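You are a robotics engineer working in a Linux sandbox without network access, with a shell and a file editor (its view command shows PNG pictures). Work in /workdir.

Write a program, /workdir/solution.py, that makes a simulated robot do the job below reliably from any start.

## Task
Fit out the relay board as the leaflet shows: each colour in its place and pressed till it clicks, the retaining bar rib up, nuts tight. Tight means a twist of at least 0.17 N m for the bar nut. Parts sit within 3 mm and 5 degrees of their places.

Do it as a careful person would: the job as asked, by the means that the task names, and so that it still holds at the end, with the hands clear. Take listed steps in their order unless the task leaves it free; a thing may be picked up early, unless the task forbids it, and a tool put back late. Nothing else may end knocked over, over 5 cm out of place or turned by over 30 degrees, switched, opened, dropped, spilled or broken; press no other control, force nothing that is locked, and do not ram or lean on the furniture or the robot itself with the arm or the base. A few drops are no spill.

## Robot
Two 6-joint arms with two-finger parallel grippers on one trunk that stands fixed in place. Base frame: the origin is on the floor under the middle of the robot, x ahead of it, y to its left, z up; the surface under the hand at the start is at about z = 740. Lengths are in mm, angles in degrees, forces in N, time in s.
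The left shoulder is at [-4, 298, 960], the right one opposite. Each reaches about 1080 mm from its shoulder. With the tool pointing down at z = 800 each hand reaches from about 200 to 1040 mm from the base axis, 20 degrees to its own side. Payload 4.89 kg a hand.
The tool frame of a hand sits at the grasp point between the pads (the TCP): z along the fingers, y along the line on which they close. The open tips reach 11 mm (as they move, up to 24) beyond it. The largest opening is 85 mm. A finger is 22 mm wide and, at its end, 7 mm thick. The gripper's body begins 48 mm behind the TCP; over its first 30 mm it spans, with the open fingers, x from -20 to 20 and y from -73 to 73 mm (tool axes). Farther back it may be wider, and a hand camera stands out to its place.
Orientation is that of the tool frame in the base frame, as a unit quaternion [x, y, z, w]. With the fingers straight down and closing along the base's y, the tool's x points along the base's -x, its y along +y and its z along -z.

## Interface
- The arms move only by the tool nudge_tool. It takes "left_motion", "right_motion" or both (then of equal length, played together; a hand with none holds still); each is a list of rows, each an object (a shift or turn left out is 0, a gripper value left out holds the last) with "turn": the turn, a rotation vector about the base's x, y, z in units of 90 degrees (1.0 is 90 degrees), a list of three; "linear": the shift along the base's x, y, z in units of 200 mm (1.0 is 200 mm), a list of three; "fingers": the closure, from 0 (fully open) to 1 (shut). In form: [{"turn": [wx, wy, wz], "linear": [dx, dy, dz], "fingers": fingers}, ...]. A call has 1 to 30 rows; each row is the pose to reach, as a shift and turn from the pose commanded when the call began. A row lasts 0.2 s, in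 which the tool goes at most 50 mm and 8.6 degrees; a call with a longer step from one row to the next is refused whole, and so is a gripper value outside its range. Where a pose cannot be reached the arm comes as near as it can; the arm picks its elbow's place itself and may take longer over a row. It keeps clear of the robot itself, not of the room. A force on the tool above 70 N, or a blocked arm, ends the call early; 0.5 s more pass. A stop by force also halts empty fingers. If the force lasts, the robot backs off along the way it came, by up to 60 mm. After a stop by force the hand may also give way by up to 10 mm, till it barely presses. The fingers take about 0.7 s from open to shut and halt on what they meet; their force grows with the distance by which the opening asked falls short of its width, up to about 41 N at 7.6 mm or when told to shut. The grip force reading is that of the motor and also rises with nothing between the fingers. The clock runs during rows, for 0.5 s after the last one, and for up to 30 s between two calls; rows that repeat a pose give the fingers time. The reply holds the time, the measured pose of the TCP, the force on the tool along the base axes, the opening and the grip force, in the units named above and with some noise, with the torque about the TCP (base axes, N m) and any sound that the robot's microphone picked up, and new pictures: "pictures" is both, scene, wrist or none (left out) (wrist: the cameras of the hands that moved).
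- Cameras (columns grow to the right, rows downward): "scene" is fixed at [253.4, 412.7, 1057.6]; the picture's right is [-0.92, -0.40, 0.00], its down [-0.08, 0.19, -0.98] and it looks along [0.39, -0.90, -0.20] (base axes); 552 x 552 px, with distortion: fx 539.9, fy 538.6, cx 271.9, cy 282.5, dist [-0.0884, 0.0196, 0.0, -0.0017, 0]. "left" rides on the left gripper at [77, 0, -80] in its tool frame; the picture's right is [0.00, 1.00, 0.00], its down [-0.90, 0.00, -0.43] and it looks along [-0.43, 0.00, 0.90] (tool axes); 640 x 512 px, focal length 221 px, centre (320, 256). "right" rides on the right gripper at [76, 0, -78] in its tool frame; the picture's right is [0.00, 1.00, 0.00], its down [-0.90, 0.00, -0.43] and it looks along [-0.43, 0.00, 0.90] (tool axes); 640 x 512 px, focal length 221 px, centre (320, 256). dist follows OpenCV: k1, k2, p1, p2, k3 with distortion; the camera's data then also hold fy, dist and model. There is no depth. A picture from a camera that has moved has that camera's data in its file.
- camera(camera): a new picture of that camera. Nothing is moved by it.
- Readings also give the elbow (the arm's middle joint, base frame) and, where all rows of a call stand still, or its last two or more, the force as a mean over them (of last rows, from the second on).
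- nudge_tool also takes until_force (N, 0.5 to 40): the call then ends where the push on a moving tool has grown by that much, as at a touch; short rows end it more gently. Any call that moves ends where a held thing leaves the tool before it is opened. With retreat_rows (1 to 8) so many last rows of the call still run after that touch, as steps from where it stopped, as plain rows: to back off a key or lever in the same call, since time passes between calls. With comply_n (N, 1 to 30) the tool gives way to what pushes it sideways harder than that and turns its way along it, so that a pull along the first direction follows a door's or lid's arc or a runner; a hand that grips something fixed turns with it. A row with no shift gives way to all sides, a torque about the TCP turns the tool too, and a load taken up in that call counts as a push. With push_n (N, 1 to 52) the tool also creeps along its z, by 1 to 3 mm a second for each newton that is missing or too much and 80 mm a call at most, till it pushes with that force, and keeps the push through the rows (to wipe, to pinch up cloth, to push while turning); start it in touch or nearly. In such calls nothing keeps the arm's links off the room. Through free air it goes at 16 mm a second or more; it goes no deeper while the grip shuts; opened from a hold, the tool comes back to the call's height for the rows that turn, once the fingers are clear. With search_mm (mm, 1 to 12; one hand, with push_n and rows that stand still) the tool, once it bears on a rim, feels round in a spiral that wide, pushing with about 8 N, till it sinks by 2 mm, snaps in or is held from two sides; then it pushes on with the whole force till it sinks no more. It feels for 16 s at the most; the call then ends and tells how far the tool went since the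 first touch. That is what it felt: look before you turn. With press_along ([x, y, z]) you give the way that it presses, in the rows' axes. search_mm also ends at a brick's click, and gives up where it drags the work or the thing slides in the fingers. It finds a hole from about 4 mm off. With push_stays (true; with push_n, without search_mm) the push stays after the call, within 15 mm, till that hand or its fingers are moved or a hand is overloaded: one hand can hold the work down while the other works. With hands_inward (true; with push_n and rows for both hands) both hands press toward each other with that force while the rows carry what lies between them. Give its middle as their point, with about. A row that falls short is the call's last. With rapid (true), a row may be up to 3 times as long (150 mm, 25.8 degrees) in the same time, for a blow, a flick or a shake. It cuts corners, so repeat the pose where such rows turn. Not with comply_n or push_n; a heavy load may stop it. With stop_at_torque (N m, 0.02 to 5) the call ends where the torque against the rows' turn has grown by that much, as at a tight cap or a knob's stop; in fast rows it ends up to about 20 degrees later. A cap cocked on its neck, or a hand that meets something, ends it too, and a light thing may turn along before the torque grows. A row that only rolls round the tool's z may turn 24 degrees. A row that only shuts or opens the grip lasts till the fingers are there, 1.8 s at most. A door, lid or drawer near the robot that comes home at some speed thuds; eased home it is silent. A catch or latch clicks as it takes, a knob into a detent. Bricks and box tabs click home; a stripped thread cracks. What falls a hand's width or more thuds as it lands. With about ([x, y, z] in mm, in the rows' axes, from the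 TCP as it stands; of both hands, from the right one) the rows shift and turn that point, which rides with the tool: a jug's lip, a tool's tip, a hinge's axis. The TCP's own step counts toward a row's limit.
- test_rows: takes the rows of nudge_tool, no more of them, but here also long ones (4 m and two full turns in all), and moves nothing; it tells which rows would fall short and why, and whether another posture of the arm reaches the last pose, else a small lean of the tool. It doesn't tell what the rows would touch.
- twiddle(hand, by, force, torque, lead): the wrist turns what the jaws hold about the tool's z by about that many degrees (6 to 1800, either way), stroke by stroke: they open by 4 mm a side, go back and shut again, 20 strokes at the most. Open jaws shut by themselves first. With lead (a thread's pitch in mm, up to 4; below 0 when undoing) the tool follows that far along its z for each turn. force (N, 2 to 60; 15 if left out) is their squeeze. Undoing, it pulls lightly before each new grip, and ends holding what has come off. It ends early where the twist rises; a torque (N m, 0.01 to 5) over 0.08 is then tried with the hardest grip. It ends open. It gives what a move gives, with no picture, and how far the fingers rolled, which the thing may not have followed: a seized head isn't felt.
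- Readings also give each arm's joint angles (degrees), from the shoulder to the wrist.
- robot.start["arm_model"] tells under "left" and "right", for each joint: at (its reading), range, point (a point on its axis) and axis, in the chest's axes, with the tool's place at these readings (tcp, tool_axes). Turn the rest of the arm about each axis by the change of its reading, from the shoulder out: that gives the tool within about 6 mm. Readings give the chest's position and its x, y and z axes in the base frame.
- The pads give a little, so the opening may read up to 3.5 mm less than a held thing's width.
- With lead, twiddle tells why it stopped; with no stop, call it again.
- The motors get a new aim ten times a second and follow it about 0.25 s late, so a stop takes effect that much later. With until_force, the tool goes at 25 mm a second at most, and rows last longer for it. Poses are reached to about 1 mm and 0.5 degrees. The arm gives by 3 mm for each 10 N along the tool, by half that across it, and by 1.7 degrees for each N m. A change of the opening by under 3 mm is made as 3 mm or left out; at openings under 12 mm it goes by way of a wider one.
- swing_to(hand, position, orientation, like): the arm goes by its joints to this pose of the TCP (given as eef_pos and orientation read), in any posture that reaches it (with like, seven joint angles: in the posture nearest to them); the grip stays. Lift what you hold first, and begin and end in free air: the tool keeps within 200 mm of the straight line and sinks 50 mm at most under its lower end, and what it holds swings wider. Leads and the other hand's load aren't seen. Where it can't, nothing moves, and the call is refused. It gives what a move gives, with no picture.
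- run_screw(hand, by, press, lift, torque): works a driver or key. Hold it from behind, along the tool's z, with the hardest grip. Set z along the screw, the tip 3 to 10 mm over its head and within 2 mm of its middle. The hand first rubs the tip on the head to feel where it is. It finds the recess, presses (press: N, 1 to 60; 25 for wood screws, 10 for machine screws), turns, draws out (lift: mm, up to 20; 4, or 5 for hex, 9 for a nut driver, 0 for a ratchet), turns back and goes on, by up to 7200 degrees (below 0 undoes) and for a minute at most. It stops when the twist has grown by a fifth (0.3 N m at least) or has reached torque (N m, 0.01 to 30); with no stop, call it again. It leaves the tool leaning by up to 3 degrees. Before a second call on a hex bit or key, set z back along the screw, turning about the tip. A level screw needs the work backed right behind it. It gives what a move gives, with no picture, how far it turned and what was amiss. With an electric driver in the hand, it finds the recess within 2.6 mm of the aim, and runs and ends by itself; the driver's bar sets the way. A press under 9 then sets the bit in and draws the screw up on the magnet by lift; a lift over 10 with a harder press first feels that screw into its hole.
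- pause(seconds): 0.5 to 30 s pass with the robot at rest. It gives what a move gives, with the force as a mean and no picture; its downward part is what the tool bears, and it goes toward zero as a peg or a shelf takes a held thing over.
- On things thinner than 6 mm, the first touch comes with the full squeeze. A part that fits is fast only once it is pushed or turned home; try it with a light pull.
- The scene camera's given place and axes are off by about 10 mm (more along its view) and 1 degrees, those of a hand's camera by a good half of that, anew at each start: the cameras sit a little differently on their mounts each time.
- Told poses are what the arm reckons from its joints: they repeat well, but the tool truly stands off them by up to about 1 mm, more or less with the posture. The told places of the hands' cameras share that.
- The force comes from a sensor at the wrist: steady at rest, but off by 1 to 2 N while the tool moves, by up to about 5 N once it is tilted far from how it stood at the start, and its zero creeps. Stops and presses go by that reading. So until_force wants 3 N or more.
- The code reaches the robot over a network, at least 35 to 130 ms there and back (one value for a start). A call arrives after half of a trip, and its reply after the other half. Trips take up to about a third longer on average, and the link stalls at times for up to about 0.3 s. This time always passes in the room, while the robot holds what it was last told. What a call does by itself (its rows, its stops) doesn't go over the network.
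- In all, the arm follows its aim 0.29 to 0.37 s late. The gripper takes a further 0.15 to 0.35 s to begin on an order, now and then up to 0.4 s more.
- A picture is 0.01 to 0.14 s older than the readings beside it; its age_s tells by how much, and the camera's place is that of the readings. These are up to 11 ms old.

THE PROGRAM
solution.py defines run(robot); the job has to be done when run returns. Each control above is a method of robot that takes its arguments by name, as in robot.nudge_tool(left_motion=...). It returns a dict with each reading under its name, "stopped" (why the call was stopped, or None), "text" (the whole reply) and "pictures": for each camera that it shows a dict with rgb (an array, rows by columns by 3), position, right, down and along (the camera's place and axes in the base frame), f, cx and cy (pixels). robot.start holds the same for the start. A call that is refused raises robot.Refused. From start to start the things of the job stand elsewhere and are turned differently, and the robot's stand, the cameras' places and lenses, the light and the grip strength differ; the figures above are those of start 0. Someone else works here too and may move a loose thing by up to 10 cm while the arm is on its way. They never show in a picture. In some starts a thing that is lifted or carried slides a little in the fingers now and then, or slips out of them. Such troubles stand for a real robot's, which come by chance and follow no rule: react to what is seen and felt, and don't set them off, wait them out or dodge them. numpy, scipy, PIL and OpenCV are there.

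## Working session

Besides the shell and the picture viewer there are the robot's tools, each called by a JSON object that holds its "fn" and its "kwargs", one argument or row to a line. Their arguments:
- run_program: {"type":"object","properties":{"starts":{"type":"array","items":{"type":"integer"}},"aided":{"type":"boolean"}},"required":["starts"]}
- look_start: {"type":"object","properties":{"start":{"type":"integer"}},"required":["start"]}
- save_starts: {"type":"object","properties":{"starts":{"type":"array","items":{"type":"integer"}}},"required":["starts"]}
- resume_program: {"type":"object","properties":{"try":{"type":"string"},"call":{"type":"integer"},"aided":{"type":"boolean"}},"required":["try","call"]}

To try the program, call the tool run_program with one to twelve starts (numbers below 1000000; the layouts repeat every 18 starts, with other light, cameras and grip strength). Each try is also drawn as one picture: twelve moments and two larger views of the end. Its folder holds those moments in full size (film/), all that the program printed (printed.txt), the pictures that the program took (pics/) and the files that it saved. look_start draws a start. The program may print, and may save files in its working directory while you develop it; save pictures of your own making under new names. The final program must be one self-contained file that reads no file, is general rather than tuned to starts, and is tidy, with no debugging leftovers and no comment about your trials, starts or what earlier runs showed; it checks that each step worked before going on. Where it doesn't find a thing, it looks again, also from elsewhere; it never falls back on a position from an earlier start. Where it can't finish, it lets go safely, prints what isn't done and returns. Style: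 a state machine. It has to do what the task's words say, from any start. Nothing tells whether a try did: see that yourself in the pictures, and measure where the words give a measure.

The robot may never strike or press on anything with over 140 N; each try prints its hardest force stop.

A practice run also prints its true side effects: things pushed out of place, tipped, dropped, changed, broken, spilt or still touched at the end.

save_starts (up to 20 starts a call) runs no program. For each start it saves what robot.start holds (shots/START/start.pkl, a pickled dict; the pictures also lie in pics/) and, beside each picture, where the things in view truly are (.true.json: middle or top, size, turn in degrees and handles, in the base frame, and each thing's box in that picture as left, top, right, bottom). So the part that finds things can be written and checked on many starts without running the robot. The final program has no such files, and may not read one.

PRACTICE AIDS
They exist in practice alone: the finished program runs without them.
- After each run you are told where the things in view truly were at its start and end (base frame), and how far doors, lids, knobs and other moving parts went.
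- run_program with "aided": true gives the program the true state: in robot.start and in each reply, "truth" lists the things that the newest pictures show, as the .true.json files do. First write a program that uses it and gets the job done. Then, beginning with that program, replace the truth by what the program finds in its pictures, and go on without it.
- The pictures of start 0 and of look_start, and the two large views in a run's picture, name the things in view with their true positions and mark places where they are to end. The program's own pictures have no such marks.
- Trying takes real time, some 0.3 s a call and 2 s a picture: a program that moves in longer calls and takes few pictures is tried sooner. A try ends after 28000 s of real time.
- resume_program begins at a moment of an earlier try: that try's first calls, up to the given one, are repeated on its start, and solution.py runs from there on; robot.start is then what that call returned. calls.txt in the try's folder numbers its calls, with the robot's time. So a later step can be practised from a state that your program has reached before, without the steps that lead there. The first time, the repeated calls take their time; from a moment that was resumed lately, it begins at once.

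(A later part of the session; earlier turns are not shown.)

```bash
cd /workdir && cat dev/src/60_plan.py dev/src/65_grips.py
```

```text
# ---------------------------------------------------------------------------------- planning

class Space:
    """Heights over the table and the walls round it: tells where the hand and the arm fit."""

    def __init__(self, table, heights, walls, open_top=None):
        self.table, self.heights, self.walls, self.open_top = table, heights, walls, open_top
        self.level = origin(table)[2]
        self.grown = {}

    def cells(self, points):
        """Points in the table's frame, and the cells under them."""
        local = place(invert(self.table), points)
        cells = np.clip(np.round(local[..., :2] - MAP_LOW).astype(int), 0, MAP_SIZE - 1)
        return local, (cells[..., 0], cells[..., 1])

    def distances(self):
        inner = cv2.erode(self.open_top.astype(np.uint8), np.ones((41, 41)))
        return cv2.distanceTransform(inner * (self.heights <= 3).astype(np.uint8), cv2.DIST_L2, 5)

    def room(self, points):
        """How far sets of points keep from other things, and from a strip along the table's edges."""
        return self.distances[self.cells(points)[1]].min(-1)

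    def heights_within(self, radius):
        """The greatest height within a radius of each cell."""
        if radius not in self.grown:
            grown = self.heights
            for _ in range(int(radius // 5)):
                grown = cv2.dilate(grown, disc(5))
            self.grown[radius] = cv2.dilate(grown, disc(radius % 5))
        return self.grown[radius]

    def holds(self, points, radius, headroom):
        """Whether all points of a set (the last axis but one) keep their distance."""
        local, cells = self.cells(points)
        above = local[..., 2] > self.heights_within(radius)[cells] + headroom
        inside = (local[..., 1] > self.walls[0] + radius) & (local[..., 1] < self.walls[1] - radius)
        return (above & inside).all(-1)

    def admits(self, arm, poses, opening, margin, load=None):
        """Which tool poses the arm can take, with a margin round the fingers and their load."""
        if len(poses) == 0:
            return np.zeros(0, bool)
        fingers, body = hand_points(round(opening))
        headroom = 1.4 if margin < 8 else margin
        _, good, links = arm.solve(poses)
        good[good] = self.holds(links[good], 46, 46)
        tests = [(body, margin + 4, min(margin + 3, 10)), (fingers, margin, headroom)]
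        for points, radius, above in tests + ([] if load is None else [(load, margin, headroom)]):
            for stride in (13, 1):
                for some in np.array_split(np.flatnonzero(good), len(good) // 300 + 1):
                    good[some] = self.holds(place(poses[some], points[::stride]), radius, above)
        return good


def route(arm, space, start, goal, openings, load=None):
    """Rows for a free way between two poses: up, across as low as will do, and down."""
    def raised(pose, height):
        return shift(z=max(space.level + height - origin(pose)[2], 0)) @ pose

    def across(first, second):
        poses = arm.trace(first, second, 12, 5)
        carried = [hand_points(round(opening))[0][::13] for opening in openings]
        lowest = place(poses, np.vstack(carried + ([] if load is None else [load[::5]])))[..., 2].min()
        ends = np.minimum(*[length((origin(poses) - origin(end))[:, :2]) for end in (start, goal)]) < 30
        return lowest > space.level + PILLAR.size[2] + 3 and all(
            space.admits(arm, some, opening, margin, load).all()
            for opening in openings for some, margin in ((poses[ends], 1), (poses[~ends], 12)))

    def rows(*keys):
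        keys = [start, *keys, goal]
        legs = [arm.trace(a, b, 45 if 0 < k < len(keys) - 2 else 28)
                for k, (a, b) in enumerate(zip(keys, keys[1:])) if not np.allclose(a, b)]
        return np.concatenate(legs) if legs else goal[None]

    heights = (75, 95, 120, 160, 210, 270)
    for via_hub in (False, True):
        for height in heights:
            first, last = raised(start, height), raised(goal, height)
            upright = np.concatenate([arm.trace(start, first, 10), arm.trace(last, goal, 10)])
            if not arm.solve(upright)[1].all() or not space.holds(
                    arm.solve(upright)[2] + Z * 200, 42, 0).all():
                continue
            if not via_hub and across(first, last):
                return rows(first, last)
            for pull in (0.8, 0.6) if via_hub else ():
                middle = arm.blend(first, last, [0.5])[0]
                hub = upright_near(arm, middle, pull, space.level + height)
                if across(first, hub) and across(hub, last):
                    return rows(first, hub, last)
    return None


def upright_near(arm, pose, pull, height):
    """A pose with the tool straight down, drawn in from a given pose toward the arm's middle."""
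    out = origin(pose) - arm.shoulder
    ahead = unit(unit(out * [1, 1, 0]) + (1 - pull) * 2 * X)
    spot = arm.shoulder + ahead * max(pull * length(out[:2]), 450)
    roll = -arm.side * arm.solve(pose)[0][5]
    bearing = math.degrees(math.atan2(ahead[1], ahead[0]) - math.asin(
        arm.offset / length((spot - arm.shoulder)[:2])))
    return shift(spot[0], spot[1], height) @ turn(Z, bearing + roll) @ DOWN


def viewpoints(arm, target, distance, yaws, pitches, rolls=(0.0,)):
    """Tool poses that show a target in the free part of the picture, and their angles."""
    yaw, pitch, roll = grid(yaws, pitches, rolls)
    tools = turn(Z, yaw) @ turn(X, roll) @ turn(Y, -pitch) @ DOWN
    spot = origin(arm.mount) + distance * unit(np.array([-0.2, 0.0, 1.0]))
    return shift(*target) @ tools @ shift(*-spot), yaw, pitch, roll


# ------------------------------------------------------------------------------------- grips
# A grip is the pose of the tool in the frame of the part that it holds.

HOVER = 48.0             # how far above a grip the hand stops to look
ROOMY, NARROW, TIGHT = (8.0, 3.0), (5.0, 2.0), (3.0, 1.0)    # gap to each pad, and margin round it
IN_SOCKET = (4.0, 1.5)


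@dataclass
class Grips:
    poses: np.ndarray
    widths: np.ndarray       # between the pads
    tips: np.ndarray         # the corners of the fingertips
    costs: np.ndarray


def faces_of(kind):
    """The pairs of faces by which a part can be held: a frame between them, with y along the
    line on which the fingers close, the faces' half extents along its x and z, and their gap."""
    x, y, top = kind.size
    body, half = shift(z=(kind.grip_from + top) / 2), (top - kind.grip_from) / 2
    if kind.round:
        return [(body @ turn(Z, angle), 4.0, half, y) for angle in range(0, 360, 15)]
    if kind is BAR:
        return [(shift(along) @ body @ turn(Z, angle), 11.0, half, y)
                for along in range(-45, 46, 15) for angle in (0, 180)]
    return ([(body @ turn(Z, angle), x / 2, half, y) for angle in (0, 180)]
            + [(body @ turn(Z, angle), y / 2, half, x) for angle in (90, 270)]
            + [(shift(z=top / 2) @ turn(X, angle), x / 2 - 2, y / 2 - 2, top + 0.5)
               for angle in (90, 270)])


@functools.cache
def grips_of(kind):
    """Every grip in which enough of the pads bears on a part."""
    groups = []
    tilt, aside, depth = grid(np.arange(0.0, 360, 10), np.arange(-9.0, 10, 3), np.arange(-12, 22, 1.0))
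    tips = turn(Y, tilt) @ shift(aside, 0, depth)
    for face, half_x, half_z, width in faces_of(kind):
        x, z = grid(*[(np.arange(8) - 3.5) / 4 * min(half, 22) for half in (half_x, half_z)])
        on_pad = place(invert(tips), np.c_[x, 0 * x, z])
        covered = ((abs(on_pad[..., 0]) < 11) & (on_pad[..., 2] < 0)).mean(1)
        area = 4 * min(half_x, 22) * min(half_z, 22)
        bearing = np.minimum(covered * area / min(area, 330), 1)
        corners = place(face @ tips, rectangle(11, width / 2 + 7.5))
        good = bearing > 0.28
        if kind is BAR:
            good &= (corners[..., 2].min(1) > PLATE_THICKNESS + 1) & (abs(tilt - 180) <= 30)
        costs = (25 * (1 - bearing) ** 2 + 0.25 * abs(aside) + 0.1 * abs(origin(face)[0])
                 + 4 * (width > kind.size[1] + 1))
        groups.append((face @ tips[good] @ shift(z=-tip_reach(width)), np.full(good.sum(), width),
                       corners[good], costs[good]))
    return Grips(*map(np.concatenate, zip(*groups)))


def fitting_grips(kind):
    """The grips, straight from above, in which a part is fitted."""
    return kind.turns[:24] @ shift(z=kind.tips + tip_reach(kind.size[1])) @ DOWN


def turning_grips(kind):
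    """Grips in which a part that lies on its side is easily stood up."""
    tip = shift(7.5 - kind.size[0] / 2, 0, kind.size[2] / 2 + 1)
    return (tip @ turn(Y, -120) @ shift(z=-tip_reach(kind.size[1])))[None]


def lean(poses):
    """How far tools are from pointing straight down."""
    return np.degrees(np.arccos(np.clip(-poses[..., 2, 2], -1, 1)))


def effort(arm, poses, start):
    """A cost for going to poses from a given one, and for straining the arm there."""
    joints, good, _ = arm.solve(poses)
    travel = abs(joints - arm.solve(start)[0]) @ [0.03, 0.03, 0.03, 0.02, 0.02, 0.012]
    spare = np.minimum(joints - arm.limits[:, 0], arm.limits[:, 1] - joints)
    return np.where(good, travel + 5 * ramp(spare, 18, 0).sum(-1), np.inf)


def admitted(costs, admits, limit=1):
    """The indices of the cheapest few candidates that pass a test."""
    order, passed = np.argsort(costs)[:np.isfinite(costs).sum()], []
    for start in range(0, len(order), 150):
        some = order[start:start + 150]
        passed += list(some[admits(some)])
        if len(passed) >= limit:
            break
    return passed[:limit]


def hover(tools, height=HOVER):
    """Poses above those of a grip; the way down keeps the part between the fingers."""
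    across = tools[..., :3, 1]
    up = unit(Z - across * across[..., 2:])
    return shift(*np.moveaxis(height * up, -1, 0)) @ tools


@dataclass
class Plan:
    """How to take a part, and where to put it: in its place, or on the table for another grip."""
    grip: np.ndarray
    width: float
    room: tuple
    target: np.ndarray
    final: bool

    @property
    def opening(self):
        return self.width + 2 * self.room[0]


class Planner:
    """Finds grips for one part, and spots to put it down, among everything else."""

    def __init__(self, arm, space, kind):
        self.arm, self.space, self.kind = arm, space, kind

    def takes(self, tools, width, room):
        """Which tool poses leave room to come down open, to shut and to look from above."""
        opening, margin = width + 2 * room[0], room[1]
        good = self.space.admits(self.arm, tools, opening, margin)
        good[good] = self.space.admits(self.arm, tools[good], width, margin)
        for rise in (0, 35):
            good[good] = self.space.admits(self.arm, shift(z=rise) @ hover(tools[good]), opening, margin)
        return good

    def plan(self, pose, goal, rooms):
        """The shortest way on for a part; without a goal it is only moved aside."""
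        ways = [functools.partial(self.by_way_of_table, pose, True)]
        if goal is not None:
            ways.insert(0, functools.partial(self.direct, pose, goal))
        if not self.kind.round and self.kind is not BAR:
            ways.append(functools.partial(self.by_way_of_table, pose, False))
        return next(filter(None, (way(room) for way in ways for room in rooms)), None)

    def direct(self, pose, goal, room):
        grips, width = fitting_grips(self.kind), self.kind.size[1]
        if self.kind.round:
            grips = np.concatenate([grips, self.kind.turns[-1] @ grips])
        tools = pose @ grips
        costs = effort(self.arm, tools, self.arm.pose)
        costs[lean(tools) > (9 if self.kind is BAR else 3)] = np.inf
        for k in admitted(costs, lambda some: self.takes(tools[some], width, room), 3):
            target = self.fitting_pose(goal, grips[k], tools[k])
            if target is not None:
                return Plan(grips[k], width, room, target, True)
        return None

    def fitting_pose(self, goal, grip, start):
        """Of the like poses of a part in its place, the one that suits a grip best."""
        targets = goal @ self.kind.turns
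        tools = targets @ grip
        costs = effort(self.arm, tools, start)
        costs[lean(tools) > 12] = np.inf
        if self.kind is NUT:
            costs += abs(self.arm.solve(tools)[0][:, 5]) / 10
        best = admitted(costs, lambda some: self.takes(tools[some], self.kind.size[1], IN_SOCKET))
        return targets[best[0]] if best else None

    def by_way_of_table(self, pose, upright, room):
        grips = grips_of(self.kind)
        rest = self.kind.rests[0 if upright else 1][0]
        now = (grips.tips @ pose[2, :3] + pose[2, 3]).min(1) - self.space.level
        later = (grips.tips @ rest[2, :3] + rest[2, 3]).min(1)
        leans = np.array([lean(pose @ grips.poses), lean(rest @ grips.poses)])
        able = ((now > 1.9) & (later > 2.4) & (leans < 72).all(0)
                & (abs((rest @ grips.poses)[:, 2, 1]) < 0.1))
        poses, widths, tools = grips.poses[able], grips.widths[able], pose @ grips.poses[able]
        costs = (grips.costs[able] + ((leans[:, able] / 30) ** 2).sum(0)
                 + effort(self.arm, tools, self.arm.pose))

        def takes(some):
            good = np.zeros(len(some), bool)
            for width in np.unique(widths[some]):
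                same = widths[some] == width
                good[same] = self.takes(tools[some[same]], width, room)
            return good

        for _ in range(6):
            best = admitted(costs, takes)
            if not best:
                return None
            grip, width = poses[best[0]], widths[best[0]]
            target = self.spot(upright, grip, width, pose @ grip)
            if target is not None:
                return Plan(grip, width, room, target, False)
            alike = abs(poses[:, :3, :3] - grip[:3, :3]).max((1, 2)) < 0.01
            costs[alike | (costs < costs[best[0]])] = np.inf
        return None

    def spot(self, upright, grip, width, start):
        """A pose on bare table for a held part, from which it can be taken on."""
        kind, space = self.kind, self.space
        rest = kind.rests[0 if upright else 1][0]
        next_grips = fitting_grips(kind)[::4 if kind.round else 1] if upright else turning_grips(kind)
        x, y, yaw = grid(np.arange(-200.0, 180, 20), np.arange(-400.0, 400, 20), np.arange(0.0, 360, 15))
        poses = space.table @ shift(x, y) @ turn(Z, yaw) @ rest
        room = space.room(place(poses, kind.shape.surface[::7] if kind is BAR else kind.shape.corners))
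        poses, room = poses[room > 12], room[room > 12]
        costs = (effort(self.arm, poses @ grip, start) + 12 * ramp(room, 42, 12)
                 + np.min([effort(self.arm, poses @ g, start) for g in next_grips], 0)
                 + length(origin(poses) - origin(start)) / 50
                 + length(origin(poses) - origin(space.table)) / 120)

        def takes(some):
            good = self.takes(poses[some] @ grip, width, ROOMY)
            good[good] = np.any([self.takes(poses[some[good]] @ g, kind.size[1], ROOMY)
                                 for g in next_grips], 0)
            return good

        best = admitted(costs, takes)
        return poses[best[0]] if best else None
```

```bash
cd /workdir && cat dev/src/70_bench.py dev/src/80_job.py
```

```text
# ------------------------------------------------------------------------------------- bench

@dataclass(eq=False)
class Part:
    kind: Kind
    colour: str
    pose: np.ndarray
    level: float = None      # of the face on which it rests flat, if it does
    fitted: bool = False
    views: list = field(default_factory=list)     # close views of it as it lies now

    def __str__(self):
        return f'{self.colour} {self.kind.name}'

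    @property
    def middle(self):
        return self.kind.middle(self.pose)

    def offset(self, pose):
        """How far the part's corners are from those of a pose."""
        corners = self.kind.shape.corners
        return length(place(pose, corners) - place(self.pose, corners)).max()


def blind_space(board):
    """The room that can be counted on round the board before the table is mapped."""
    behind = np.arange(MAP_SIZE[0]) + MAP_LOW[0] - 165
    heights = np.clip(behind * LEAFLET_SLOPE, 70, UNSEEN).astype(np.int16)
    return Space(board @ shift(z=-BOARD_HEIGHT), np.tile(heights[:, None], MAP_SIZE[1]), (-435, 5000))


class Bench:
    """What is known of the board, the table and the parts, and the moves that rely on it."""

    def __init__(self, arm, board):
        self.arm, self.board = arm, board
        self.palette = self.map = self.held = None
        self.parts = []

    @property
    def table(self):
        return self.board @ shift(z=-BOARD_HEIGHT)

    @property
    def level(self):
        return origin(self.table)[2]

    @property
    def resting(self):
        return [part for part in self.parts if part is not self.held]

    @property
    def loose(self):
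        return [part for part in self.resting if not part.fitted]

    # the map

    def outline(self, part, margin):
        return footprint(place(invert(self.table) @ part.pose, part.kind.shape.corners), margin)

    def around(self, spot, radius):
        return footprint(place(invert(self.table), spot + circle(radius)))

    def known_heights(self, without=None):
        """The heights of the board and of the parts."""
        heights = np.zeros(MAP_SIZE, np.int16)
        paint(heights, BOARD_SHAPE, shift(z=BOARD_HEIGHT))
        for part in self.resting:
            if part is not without:
                paint(heights, part.kind.shape, invert(self.table) @ part.pose)
        return heights

    def other_heights(self):
        """The heights of everything else, less the slivers that known things hide from view."""
        covered = footprint(rectangle(*BOARD_HALF), 3)
        for part in self.resting:
            covered |= self.outline(part, 3)
        heights = np.minimum(self.map.heights, self.map.ceiling) * ~covered
        fringe = cv2.dilate(covered.astype(np.uint8), disc(12)) > 0
        return np.where(fringe, cv2.morphologyEx(heights, cv2.MORPH_OPEN, disc(4)),
                        cv2.morphologyEx(heights, cv2.MORPH_OPEN, disc(2)))

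    def space(self, without=None):
        """The room for the arm, perhaps as if one part were not there."""
        if self.map is None:
            return blind_space(self.board)
        heights = np.maximum(self.other_heights(), self.known_heights(without))
        return Space(self.table, heights, self.map.walls, self.map.open_top)

    def planner(self, part):
        return Planner(self.arm, self.space(part), part.kind)

    def draw_map(self, views):
        self.palette = Palette(views, self.board)
        self.map = TableMap(self.table)
        self.notice(*views)
        self.map.find_bounds()

    def notice(self, *views):
        """Take views into the map."""
        known = self.known_heights()
        for view in views:
            view.palette = self.palette
            if self.map is not None and self.held is None:
                self.map.update(view, known)

    # the parts

    def take_stock(self, views, where):
        """Look through views for the parts that are not accounted for, in those cells of the map."""
        board = footprint(rectangle(*BOARD_HALF))
        wanted = collections.Counter((step.kind, step.colour) for step in leaflet())
        for kind, colour in sorted(wanted, key=lambda sort: sort[0] is not BAR):
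            for level, cells in ((0.0, ~board), (BOARD_HEIGHT, board), (BOARD_HEIGHT + RIM_HEIGHT, board)):
                count = wanted[kind, colour] - sum(
                    (part.kind, part.colour) == (kind, colour) for part in self.parts)
                if count == 0:
                    break
                free = where & self.map.open_top
                for part in self.resting:
                    free &= ~self.outline(part, 3)
                if kind is BAR:
                    pose, rating = find_bar(views, self.table, free)
                    self.parts += [Part(kind, colour, pose)] if rating > kind.rating else []
                    break
                poses = find_parts(views, self.table, kind, colour, free & cells, count, level)
                self.parts += [Part(kind, colour, pose, self.level + level) for pose in poses if all(
                    length(kind.middle(pose) - part.middle) > 12 for part in self.resting)]

    def forget(self, part):
        """Strike off a part that is not where it was; its place counts as taken till seen bare."""
        if part is self.held:
            self.held = None
        else:
            paint(self.map.heights, part.kind.shape, invert(self.table) @ part.pose)
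        self.parts.remove(part)

    def pick_up(self, part):
        near = self.outline(part, 12)
        self.map.heights[near] = self.other_heights()[near]
        self.held = part

    def put_down(self, pose, fitted):
        part, self.held = self.held, None
        part.pose, part.level, part.fitted, part.views = pose, self.level, fitted, []

    # moves

    def go(self, pose, opening=None, load=None, look=True):
        """Go to a pose by a free way, and look from there."""
        openings = {round(self.arm.opening), round(opening or self.arm.opening)}
        way = route(self.arm, self.space(), self.arm.pose, pose, openings, load)
        if way is None:
            raise Trouble('there is no free way')
        view = self.arm.follow(way, opening, look)
        if look:
            self.notice(view)
        return view

    def look_at(self, target, distance, yaw=0.0, pitch=0.0):
        """A view of a place, from about the given side of the board, as a list of one or none."""
        arm, space = self.arm, self.space()
        poses, yaws, pitches, rolls = viewpoints(
            arm, target, distance, np.arange(-180.0, 180, 15), pitch + np.array([0, 10, 20, 30, 45]),
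            (0, 15, -15, 30, -30))
        costs = abs(pitches - pitch) + abs(rolls) + abs(wrap(yaws - yaw - heading(self.board))) / 4
        for k in admitted(costs, lambda some: space.admits(arm, poses[some], FULL_OPENING, 12), 6):
            if route(arm, space, arm.pose, poses[k], {round(arm.opening), FULL_OPENING}) is not None:
                return [self.go(poses[k], FULL_OPENING)]
        return []

    def look_round(self, target, distance):
        """Views of a place from three sides."""
        return [view for yaw, pitch in ((0, 0), (75, 15), (-75, 15))
                for view in self.look_at(target, distance, yaw, pitch)]

    def look_over(self, yaw=0.0):
        """Views of the table all round the board."""
        spots = ((-130, 0), (-130, 250), (10, 270), (140, 250), (150, 0), (140, -250), (10, -270),
                 (-130, -250))
        return [view for x, y in spots for view in self.look_at(
            origin(self.table @ shift(x, y)), 280, yaw, 10 * (x > 100))]


# --------------------------------------------------------------------------- the state machine

PUSH = {RELAY: 32, FUSE: 32, TERMINAL: 32, PILLAR: 12, BAR: 12, NUT: 8}     # N
NUT_LEAD = 1.0
NUT_TORQUE = 0.33        # N m asked of the wrist, which leaves well over the 0.17 that is due
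SETBACKS = 14            # allowed for each step


class Job:
    """Each state is a method that does its share and returns the next state, or None."""

    def __init__(self, robot):
        self.robot = robot
        self.todo = leaflet()
        self.bench = self.arm = self.part = self.plan = None
        self.views = []
        self.setbacks = 0

    def run(self):
        state = self.find_board
        while state:
            try:
                state = state()
            except (Trouble, self.robot.Refused) as trouble:
                print(f'{state.__name__}: {trouble}')
                state = self.after_setback(state)
        for step in self.todo:
            print('not done:', step)

    def after_setback(self, state):
        self.setbacks += 1
        if state == self.withdraw:
            return None
        if self.setbacks > SETBACKS or not (self.bench and self.bench.parts):
            return self.withdraw
        return self.recover

    @property
    def step(self):
        return self.todo[0]

    @property
    def goal(self):
        return self.bench.board @ self.step.place

    # getting to know the bench

    def find_board(self):
        """Find the board in the hands' pictures; choose the nearer arm and park the other."""
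        arms = [Arm(self.robot, hand) for hand in ('right', 'left')]
        views = [arm.view() for arm in arms]
        for attempt in range(7):
            guesses = board_guesses(views, (650, 0), 750, TABLE_LEVEL + BOARD_HEIGHT, 5.0, 3)
            if guesses[0][1] > 0.7:
                break
            spot = origin(guesses[attempt // 2 % 3][0]) * [1, 1, 0] + Z * (TABLE_LEVEL + 340)
            arm = min(arms, key=lambda arm: length(spot - origin(arm.pose)))
            way = spot - origin(arm.pose)
            way[:2] *= min(1, 110 / length(way[:2]))
            views.append(arm.move(shift(*way) @ arm.pose, 30, look=True))
        board = guesses[0][0]
        board = board @ turn(Z, 180 * (board[:3, 0] @ origin(board) < 0))
        self.arm, idle = sorted(arms, key=lambda arm: length(origin(board) - arm.shoulder))
        self.bench = Bench(self.arm, board)
        for x, y in ((380, 420), (330, 330), (380, 200)):
            parked = shift(x, -y * idle.side, TABLE_LEVEL + 310) @ DOWN
            way = route(idle, self.bench.space(), idle.pose, parked, [FULL_OPENING])
            if way is not None:
                idle.follow(way)
                break
        return self.confirm_board

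    def confirm_board(self):
        """Make sure of the board by its sockets."""
        bench = self.bench
        for yaw in (0, 60, -60):
            for view in bench.look_at(origin(bench.board), 260, yaw):
                guess = board_guesses([view], origin(bench.board), 190, origin(bench.board)[2], 2.0)[0][0]
                board, sockets = max((board_in_view(view, guess @ turn(Z, angle)) for angle in (0, 180)),
                                     key=lambda fit: fit[1])
                if sockets >= 5:
                    bench.board, self.views = board, [view]
                    return self.calibrate_camera
        raise Trouble('the board was not found')

    def calibrate_camera(self):
        """Find how the camera sits on the hand, by looking at the sockets from all sides."""
        bench, boards = self.bench, [self.bench.board]
        for yaw, pitch in ((-80, 20), (-140, 0), (0, 22), (0, -20), (80, 20), (130, 0)):
            for view in bench.look_at(origin(bench.board), 205, yaw, pitch):
                board, sockets = board_in_view(view, bench.board, 14)
                if sockets >= 4:
                    self.views.append(view)
                    boards.append(board)
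        if len(boards) < 3:
            raise Trouble('too few views show the sockets')
        self.arm.mount, bench.board = calibrate(self.views, boards, self.arm.mount)
        return self.map_table

    def map_table(self):
        """Look the table over, feel its level, and find the parts."""
        bench, arm = self.bench, self.arm
        self.views += bench.look_over()
        bench.draw_map(self.views)
        level = self.feel_table() + BOARD_HEIGHT
        arm.mount, bench.board = calibrate(self.views, [bench.board] * len(self.views), arm.mount, level)
        bench.draw_map(self.views)
        bench.take_stock(self.views, bench.map.open_top)
        return self.choose

    def feel_table(self):
        """The table's level, by a touch of the shut fingers on a bare spot near the board."""
        bench, arm, space = self.bench, self.arm, self.bench.space()
        x, y, yaw = grid(np.arange(-200.0, 180, 10), np.arange(-300.0, 300, 10), (0, 90, -90))
        tools = bench.table @ shift(x, y, tip_reach(0) + 2) @ turn(Z, yaw) @ DOWN
        costs = np.hypot(x, y) + abs(yaw) / 3 + 300 * ramp(space.room(origin(tools)[:, None]), 32, 12)
        for k in admitted(costs, lambda some: Planner(arm, space, None).takes(tools[some], 0, ROOMY)):
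            bench.go(hover(tools[k]), 1, look=False)
            arm.feel(hover(tools[k], 5), 4, 6)
            met = arm.feel(hover(tools[k], -8), 0.5, 3.5)
            level = origin(arm.pose)[2] - tip_reach(0)
            arm.move(hover(tools[k]))
            if met and abs(level - bench.level) < 4:
                return level
        return bench.level

    # choosing and finding the next part

    def choose(self):
        """Decide which part to take next, and how."""
        if not self.todo:
            return self.withdraw
        bench, step = self.bench, self.step
        parts = [part for part in bench.loose if (part.kind, part.colour) == (step.kind, step.colour)]
        parts.sort(key=lambda part: length(part.middle - origin(self.arm.pose)))
        if not parts:
            self.part = None
            return self.search
        circuit = footprint(rectangle(*CIRCUIT_HALF))
        in_the_way = [part for part in bench.loose
                      if part not in parts and (bench.outline(part, 0) & circuit).any()]
        choices = [(part, None) for part in in_the_way] + [(part, self.goal) for part in parts]
        for part, goal in choices:
            if (part.kind is not BAR or part.views) and self.adopt(part, goal, ROOMY, NARROW):
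                return self.approach
            if not part.views:
                self.part = part
                return self.study
        for part, goal in choices:
            if self.adopt(part, goal, TIGHT):
                return self.approach
        self.part = parts[0]
        return self.make_room

    def adopt(self, part, goal, *rooms):
        self.part, self.plan = part, self.bench.planner(part).plan(part.pose, goal, rooms)
        return self.plan is not None

    def make_room(self):
        """Move the nearest neighbour away from a part that the hand cannot get at."""
        bench, hemmed = self.bench, self.part
        near = [part for part in bench.loose
                if part is not hemmed and (bench.outline(part, 0) & bench.around(hemmed.middle, 110)).any()]
        for part in sorted(near, key=lambda part: length(part.middle - hemmed.middle)):
            planner = bench.planner(part)
            planner.space.open_top = planner.space.open_top & ~bench.around(hemmed.middle, 130)
            self.part, self.plan = part, planner.plan(part.pose, None, (ROOMY, NARROW, TIGHT))
            if self.plan:
                return self.approach
        self.part = hemmed
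        raise Trouble(f'there is no way to take the {hemmed}')

    def study(self):
        """Look at the part closely from three sides, and fit it afresh."""
        bench, part = self.bench, self.part
        part.views = bench.look_round(part.middle, 240 if part.kind is BAR else 195)
        if not part.views:
            raise Trouble(f'the {part} cannot be looked at')
        if part.kind is BAR:
            pose, rating = fit_bar(part.views, part.pose, bench.level)
        else:
            pose, rating = fit_resting(part.views, part.kind, part.colour, np.r_[part.middle[:2], part.level])
        if rating < part.kind.rating:
            raise Trouble(f'the {part} is not where it was')
        part.pose = pose
        return self.choose

    def search(self):
        """Look for a part round where it was last known to be, and then all over the table."""
        bench, part = self.bench, self.part
        if part in bench.parts:
            bench.forget(part)
        count = len(bench.parts)
        if part:
            spot = np.r_[part.middle[:2], bench.level]
            bench.take_stock(bench.look_round(spot, 250), bench.around(spot, 190))
        if len(bench.parts) == count:
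            bench.take_stock(bench.look_over((0, 50, -50)[self.setbacks % 3]), bench.map.open_top)
        self.part = None
        if len(bench.parts) == count:
            raise Trouble('a part is missing')
        return self.choose

    # handling a part

    def approach(self):
        """Go above the grip, and make sure by a picture that the part lies as it should."""
        bench, part, plan = self.bench, self.part, self.plan
        view = bench.go(hover(part.pose @ plan.grip), plan.opening)
        if part.kind is BAR:
            pose, _ = refine([view] + part.views, BAR, part.colour, part.pose,
                             (1.5, 1, 1, 2, 0.4, 0.4), part.pose, floor=bench.level)
            rating = rate([Match(view, BAR, part.colour, pose)], pose)
        else:
            turning = 0 if part.kind.round and abs(part.pose[2, 2]) > 0.9 else 4
            pose, rating = refine([view], part.kind, part.colour, part.pose, (2, 2, 0, 0, 0, turning))
        if rating < part.kind.rating - 0.15:
            raise Trouble(f'the {part} is not where it was')
        moved, part.pose = part.offset(pose), pose
        if moved > 6 or not bench.planner(part).takes((pose @ plan.grip)[None], plan.width,
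                                                      (plan.room[0], TIGHT[1]))[0]:
            self.setbacks += 1
            return self.choose if self.setbacks <= SETBACKS else self.withdraw
        return self.take

    def take(self):
        """Come down round the part, shut the fingers and lift."""
        arm, part, plan = self.arm, self.part, self.plan
        tool = part.pose @ plan.grip
        arm.move(hover(tool, HOVER - 8), 6)
        arm.feel(tool, 2.5, 5)
        miss = place(invert(tool), origin(arm.pose)[None])[0]
        if length(miss) > 3.5:
            raise Trouble(f'the fingers met something beside the {part}')
        arm.set_fingers(0)
        if not self.holding:
            opening = arm.opening
            arm.set_fingers(plan.opening)
            raise Trouble(f'the fingers shut to {opening:.0f} mm, not on the {part}')
        plan.grip = plan.grip @ shift(miss[0], 0, miss[2])
        self.bench.pick_up(part)
        arm.move(hover(tool), 8)
        return self.carry

    @property
    def holding(self):
        return -4 < self.arm.opening - self.plan.width < 2.5

    def carry(self):
        """Bring the part above its target, and see how it sits in the fingers."""
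        bench, arm, part, plan = self.bench, self.arm, self.part, self.plan
        height = max(HOVER, self.step.entry + 20) if plan.final else HOVER
        view = bench.go(shift(z=height) @ plan.target @ plan.grip,
                        load=place(invert(plan.grip), part.kind.shape.surface))
        if not self.holding:
            raise Trouble(f'the {part} has left the fingers')
        part.pose = arm.pose @ invert(plan.grip)
        pose, rating = refine([view], part.kind, part.colour, part.pose, (2, 0, 2, 0, 4, 0), arm.pose)
        return self.fit if plan.final else self.set_down

    def set_down(self):
        """Lower the part till it touches the table, and let go."""
        arm, plan = self.arm, self.plan
        tool = plan.target @ plan.grip
        if arm.feel(shift(z=6) @ tool, 4, 6):
            raise Trouble('the spot on the table is not free')
        if not arm.feel(shift(z=-6) @ tool, 0.5, 3):
            raise Trouble('the part did not touch the table')
        self.let_go(plan.target, ROOMY[0], False)
        return self.choose

    def let_go(self, pose, gap, fitted):
        self.arm.set_fingers(self.plan.width + 2 * gap)
        self.bench.put_down(pose, fitted)
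        return self.arm.move(shift(z=HOVER) @ self.arm.pose, 10, look=fitted)

    def fit(self):
        """Feel the part into its socket or over its studs, and press it home."""
        arm, kind, plan, entry = self.arm, self.part.kind, self.plan, self.step.entry
        tool = plan.target @ plan.grip
        arm.sounds.clear()
        for search in (3, 5):
            if not arm.feel(shift(z=entry + 5) @ tool, 4, 6):
                arm.feel(shift(z=entry - 8) @ tool, 0.6, 4)
            if origin(arm.pose)[2] < origin(tool)[2] + entry - 7 and entry > 10:
                arm.feel(shift(z=-2) @ tool, 2, 4)
            arm.press(PUSH[kind], search)
            if not self.holding:
                raise Trouble(f'the {self.part} has left the fingers')
            above = origin(arm.pose)[2] - origin(tool)[2]
            if kind is NUT and above < entry - 3:
                return self.tighten
            if above < 2.5 and (entry > RIM_HEIGHT or any('snap' in sound for sound in arm.sounds)):
                return self.finish_step
            arm.move(shift(z=entry + 8 - above) @ arm.pose, 5)
        raise Trouble(f'the {self.step} did not go home')

    def tighten(self):
        """Run the nut down its stud until the twist rises."""
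        for _ in range(4):
            stop = self.arm.twiddle(1080, NUT_TORQUE, NUT_LEAD)
            if stop and 'torque' in stop:
                return self.finish_step
        raise Trouble('the nut did not come tight')

    def finish_step(self):
        """Let go, and check by a picture that the part stays in its place."""
        view = self.let_go(self.plan.target, IN_SOCKET[0] + 2 * (self.part.kind is NUT), True)
        self.bench.notice(view)
        print('done:', self.todo.pop(0))
        self.setbacks = 0
        return self.choose

    # setbacks

    def recover(self):
        """Back off after a setback, and go on from how things are then."""
        bench, arm = self.bench, self.arm
        arm.read(self.robot.pause(seconds=1))
        if bench.held and not self.holding:
            self.part.pose = arm.pose @ invert(self.plan.grip)
            bench.forget(self.part)
        rise = max(bench.level + 110 - origin(arm.pose)[2], 0)
        if rise > 1:
            arm.move(hover(arm.pose, rise), 8)
        return self.put_aside if bench.held else self.search

    def put_aside(self):
        """Find a spot on the table for a part that cannot go where it was meant to."""
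        bench, part, plan = self.bench, self.part, self.plan
        if not plan.final:
            taken = footprint(place(invert(bench.table) @ plan.target, part.kind.shape.corners), 15)
            bench.map.heights[taken] = PILLAR.size[2]
        upright = abs(plan.target[2, 2]) > 0.9
        target = bench.planner(part).spot(upright, plan.grip, plan.width, self.arm.pose)
        if target is None:
            raise Trouble(f'there is no spot for the {part}')
        plan.target, plan.final = target, False
        return self.carry

    def withdraw(self):
        """Let go of anything that is still held, on whatever is below it, and take the hand away."""
        bench, arm = self.bench, self.arm
        if bench is None:
            return None
        if bench.held:
            arm.feel(shift(z=bench.level - origin(arm.pose)[2]) @ arm.pose, 4, 4)
            self.let_go(arm.pose @ invert(self.plan.grip), NARROW[0], False)
        bench.look_at(origin(bench.board), 330)
        return None


def run(robot):
    Job(robot).run()
```

```bash
cd /workdir && cat dev/log.py dev/lg.sh dev/rv.py dev/plan_test.py dev/det.py dev/dbg.py; ls runs runs/015_start0 runs/015_start0/pics | head -80
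```

```text
# ---- development logging
import pickle, time, traceback
np.set_printoptions(precision=1, suppress=True, linewidth=200)
LOG = open('log.txt', 'w')
SHOTS = []
CLOCK = [0.0]
def log(*a):
    print(f'{CLOCK[0]:7.1f}', *a, file=LOG, flush=True)
_read = Arm.read
def read(self, reply):
    r = _read(self, reply)
    CLOCK[0] = reply.get('clock', 0)
    extra = [l[:200] for l in reply.get('text', '').split('\n') if l and not l.startswith(('left', 'right', 'chest', 'clock', 'pictures', 'truth'))]
    Arm.calls = getattr(Arm, 'calls', 0) + 1
    if extra and reply is not self.robot.start: log('      .', origin(self.pose), 'op', self.opening, 'F', reply[self.hand + '_contact_force'], extra)
    return r
Arm.read = read
_view = Arm.view
def view(self):
    v = _view(self)
    ok, jpg = cv2.imencode('.png', np.asarray(self.reply['pictures'][self.hand]['rgb'])[..., ::-1])
    pic = {k: w for k, w in self.reply['pictures'][self.hand].items() if k != 'rgb'}
    v.number = len(SHOTS); SHOTS.append(0)
    job = JOB[0]
    with open('views.pkl', 'ab') as f:
        pickle.dump(dict(n=v.number, png=jpg, picture=pic, tool=v.tool, opening=v.opening, mount=self.mount, state=STATE[0], clock=CLOCK[0], truth=self.reply.get('truth'),
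            part=None if job.part is None else (job.part.kind.name, job.part.colour, job.part.pose), plan=None if job.plan is None else dict(vars(job.plan)),
            board=job.bench and job.bench.board, white=job.bench and job.bench.palette and job.bench.palette.white), f)
    return v
Arm.view = view
_refine = refine
def refine(views, kind, colour, pose, spread, axes=np.eye(4), *a, **k):
    p, r = _refine(views, kind, colour, pose, spread, axes, *a, **k)
    if STATE[0] in ('approach', 'carry', 'finish_step', 'check'):
        log(f'   refine v{views[0].number} {r:.2f} shift', (kind.middle(p) - kind.middle(pose)) @ axes[:3, :3], 'turn', turn_between(pose, p) @ axes[:3, :3], 'at', kind.middle(p))
    return p, r
STATE, JOB = [''], [None]
def wrap_state(name):
    fn = getattr(Job, name)
    @functools.wraps(fn)
    def state(self, *a):
        JOB[0] = self; STATE[0] = name; t0 = time.process_time()
        try:
            nxt = fn(self, *a)
        except Exception as e:
            log(name, 'RAISED', repr(e)[:200], 'call', getattr(Arm, 'calls', 0))
            if not isinstance(e, (Trouble, self.robot.Refused)): log(traceback.format_exc())
            raise
        info = ''
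        if name in ('choose', 'make_room', 'put_aside') and self.plan and self.part and nxt in (self.approach, self.carry):
            p = self.plan
            info = f'{self.part} at {self.part.middle} up {self.part.pose[2,2]:.1f} w{p.width} {p.room} lean {lean(self.part.pose @ p.grip):.0f}>{lean(p.target @ p.grip):.0f} to {origin(p.target)} up {p.target[2,2]:.0f} final {p.final}'
        elif name in ('map_table', 'search'):
            info = f'board {origin(self.bench.board)} {heading(self.bench.board):.2f} mount {origin(self.arm.mount)} parts {len(self.bench.parts)}'
        elif self.arm: info = f'{origin(self.arm.pose)} op {self.arm.opening}'
        if name == 'fit': info += f' off {origin(self.arm.pose) - origin(self.plan.target @ self.plan.grip)}'
        log(name, info, f'[{time.process_time() - t0:.1f}s #{getattr(Arm, "calls", 0)}]')
        return nxt
    setattr(Job, name, state)
for _n, _f in list(vars(Job).items()):
    if callable(_f) and _f.__doc__ and _n not in ('feel_table', 'run', 'let_go', 'adopt', 'seen', 'in_hand'): wrap_state(_n)
_print = print
def print(*a, **k):
    if 'file' in k: return _print(*a, **k)
    log('PRINT', *a)
    if not str(a[0]).startswith('done'): _print(f'{CLOCK[0]:.0f}', str(' '.join(map(str, a)))[:90])
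#!/bin/bash
# lg.sh run from to : compact log
awk -v a=${2:-0} -v b=${3:-99999} '$1+0>=a && $1+0<=b' /workdir/runs/$1/log.txt | sed -E "s/'hardest press[^']*', 'stops so far: [0-9]+'(, )?//; s/; the commanded pose.*//; s/stopped in row [0-9]+ \((right|left) hand\): //; s/the force on the tool changed by as much as was asked/TOUCH/; s/it sank and bears again, or is held from two sides/SANK/; s/the (right|left) tool went since the first touch/went/; s/ +/ /g; s/\[[0-9.]+s (#[0-9]+)\]/\1/" | grep -v '\[\]$' | cut -c1-${W:-190}
from data import *
import types
def views(run):
    out=[]
    with open(f'/workdir/runs/{run}/views.pkl','rb') as f:
        while True:
            try: out.append(pickle.load(f))
            except EOFError: return out
def mkview(r,mount=None):
    pic=dict(r['picture'],rgb=cv2.imdecode(r['png'],1)[...,::-1])
    v=View(pic,r['tool'],r['mount'] if mount is None else mount,r['opening'])
    if r['white'] is not None:
        v.palette=Palette.__new__(Palette); v.palette.white=r['white']
    return v
def mkarm(s,hand='right'):
    return Arm(types.SimpleNamespace(start=pickle.load(open(f'/workdir/shots/{s%18}/start.pkl','rb'))),hand)
KINDS={k.name:k for k in (RELAY,FUSE,TERMINAL,PILLAR,NUT,BAR)}
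from data import *
import sys,types
for s in map(int,sys.argv[1:]):
    e=pickle.load(open(f'/workdir/data/det{s}.pkl','rb'))
    robot=types.SimpleNamespace(start=pickle.load(open(f'/workdir/shots/{s}/start.pkl','rb')))
    arm=Arm(robot,e['hand']); arm.mount=load(s)['mount']; b=Bench(arm,e['board']); b.map=e['map0']
    arm.pose=b.board@shift(z=200)@DOWN
    for n,ps in e['res'].items(): b.parts+=[Part(*kind_of(n),p) for p in ps]
    out=[];t0=time.time()
    def go(pose,ops,load=None,without=None):
        w=route(arm,b.space(),arm.pose,pose,ops,load)
        if w is None: out.append('NOWAY'); pickle.dump((arm.pose,pose,ops,load,b.space().heights),open(f'/tmp/noway{s}_{len(out)}.pkl','wb'))
        arm.pose=pose; return 0 if w is None else len(w)
    def do(part,plan):
        tool=part.pose@plan.grip
        n=go(hover(tool),[plan.opening]); b.pick_up(part)
        n+=go(shift(z=max(48,step.entry+20) if plan.final else 48)@plan.target@plan.grip,[plan.width],place(invert(plan.grip),part.kind.shape.surface))
        b.held=None; part.pose=plan.target; part.fitted=plan.final
        tag={ROOMY:'',NARROW:'n',TIGHT:'T'}[plan.room]
        if plan.final: out.append('F'+tag)
        else: out.append(f"{'S' if abs(plan.target[2,2])>.9 else 'L'}{tag}({lean(tool):.0f},{lean(plan.target@plan.grip):.0f},w{plan.width:.0f})")
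        if n>60: out.append(f'[{n}]')
    bar=[p for p in b.parts if p.kind is BAR][0]; d=loadp(s); bar.pose=fit_bar(views_of(d['views'],bar.middle,4,110),bar.pose,b.level)[0]
    if (b.outline(bar,0)&footprint(rectangle(*CIRCUIT_HALF))).any():
        plan=Planner(arm,b.space(bar),BAR).plan(bar.pose,None,(ROOMY,NARROW,TIGHT))
        out.append('bar aside:')
        if plan: do(bar,plan)
        else: out.append('NONE')
    for step in leaflet():
        out.append('|'+step.kind.name[0])
        for k in range(4):
            cands=[p for p in b.parts if p.kind is step.kind and p.colour==step.colour and not p.fitted]
            cands.sort(key=lambda p:length(p.middle-origin(arm.pose)))
            for rooms in ((ROOMY,NARROW),(TIGHT,)):
                for part in cands:
                    plan=Planner(arm,b.space(part),part.kind).plan(part.pose,b.board@step.place,rooms)
                    if plan: break
                if plan: break
            if not plan:
                out.append(f'NONE@{place(invert(b.table),part.middle[None])[0].round()}'); part.fitted=True; b.map.heights[b.outline(part,8)]=0; part.pose=b.board@step.place; break
            do(part,plan)
            if plan.final: break
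    print(s,' '.join(out),round(time.time()-t0),flush=True)
from data import *
import sys,collections
for s in map(int,sys.argv[1:]):
    d=loadp(s); d['board']=d['board']@shift(z=2.1); T=d['board']@shift(z=-14); m=TableMap(T)
    known=np.zeros(MAP_SIZE,np.int16); paint(known,BOARD_SHAPE,shift(z=14))
    vs=[v for v in d['views'] if v.tag in('board','survey')]
    t0=time.time()
    for v in vs: m.update(v,known)
    m.find_bounds()
    bar,q=find_bar(vs,T,m.open_top)
    where=m.open_top&~footprint(rectangle(*BOARD_HALF),3)&~footprint(place(invert(T)@bar,BAR.shape.corners),2)
    cnt=collections.Counter(t['name'] for t in d['truth'] if 'retain' not in t['name'])
    out=[];res={'retaining bar':[bar]}
    for name,n in cnt.items():
        kind,col=kind_of(name)
        fits=find_parts(vs,T,kind,col,where,n); res[name]=fits
        if len(fits)<n: out.append(f'{name} MISSING')
        used=[]
        for pose in fits:
            mid=place(pose,kind.shape.middle[None])[0]
            t=min([t for t in d['truth'] if t['name']==name],key=lambda t:length(mid-t['centre'])); e=length((mid-t['centre'])[:2])
            dy=0 if kind.round else wrap(math.degrees(math.atan2(-pose[1,2],-pose[0,2]))-t['yaw']-(0 if kind is RELAY else 90))
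            if not(e<2.5 and abs(dy)<5 and abs(abs(pose[2,2])-kind.round)<.01) or t in used: out.append(f'{name} ({e:.1f},{dy:.0f},{pose[2,2]:.0f})')
            used.append(t)
    m0=pickle.loads(pickle.dumps(m))
    for v in d['views']:
        if v.tag not in('board','survey','leaflet'): m.update(v,known)
    print(s,out,round(time.time()-t0),flush=True)
    pickle.dump(dict(map=m,map0=m0,res=res,board=d['board'],hand=d['hand']),open(f'/workdir/data/det{s}.pkl','wb'))
from data import *
import sys,types
def setup(s,key='map0'):
    e=pickle.load(open(f'/workdir/data/det{s}.pkl','rb'))
    robot=types.SimpleNamespace(start=pickle.load(open(f'/workdir/shots/{s}/start.pkl','rb')))
    arm=Arm(robot,e['hand']); arm.mount=load(s)['mount']; b=Bench(arm,e['board']); b.map=e[key]
    arm.pose=b.board@shift(z=200)@DOWN
    for n,ps in e['res'].items(): b.parts+=[Part(*kind_of(n),p) for p in ps]
    return arm,b,robot
if __name__=='__main__':
    for s in (6,9,17):
        arm,b,_=setup(s); bar=b.parts[0]; L=invert(b.table)@bar.pose
        print(s,origin(L),L[:3,:3],'low',place(L,BAR.shape.corners)[:,2].min(), [ (t['centre'],t['size'],t['yaw']) for t in load(s)['truth'] if 'retain' in t['name']])
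    arm,b,robot=setup(2)
    print(origin(b.board),arm.shoulder)
    for p in b.parts: print(p.kind.name,p.colour,p.middle,length((p.middle-arm.shoulder)[:2]).round(),length((p.middle-Arm(robot,'right').shoulder)[:2]).round())
runs:
002_start1
003_start0
004_start0
006_start0
007_start0
008_start15
008_start2
008_start7
009_start0
009_start1
009_start10
009_start11
009_start12
009_start13
009_start3
009_start4
009_start5
009_start6
009_start8
009_start9
010_start14
010_start16
010_start17
011_start0
012_start0
013_start0
014_start0
015_start0
015_start15
015_start2
016_start0

runs/015_start0:
calls.txt
film
film.png
log.txt
pics
printed.txt
solution.py
views.pkl

runs/015_start0/pics:
000_left.json
000_left.png
000_right.json
000_right.png
000_scene.json
000_scene.png
002_right.json
002_right.png
004_right.json
004_right.png
005_right.json
005_right.png
007_right.json
007_right.png
009_right.json
009_right.png
010_right.json
010_right.png
012_right.json
012_right.png
013_right.json
013_right.png
015_right.json
015_right.png
016_right.json
016_right.png
017_right.json
017_right.png
019_right.json
019_right.png
020_right.json
020_right.png
022_right.json
022_right.png
023_right.json
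023_right.png
```

View /workdir/runs/015_start2/film.png

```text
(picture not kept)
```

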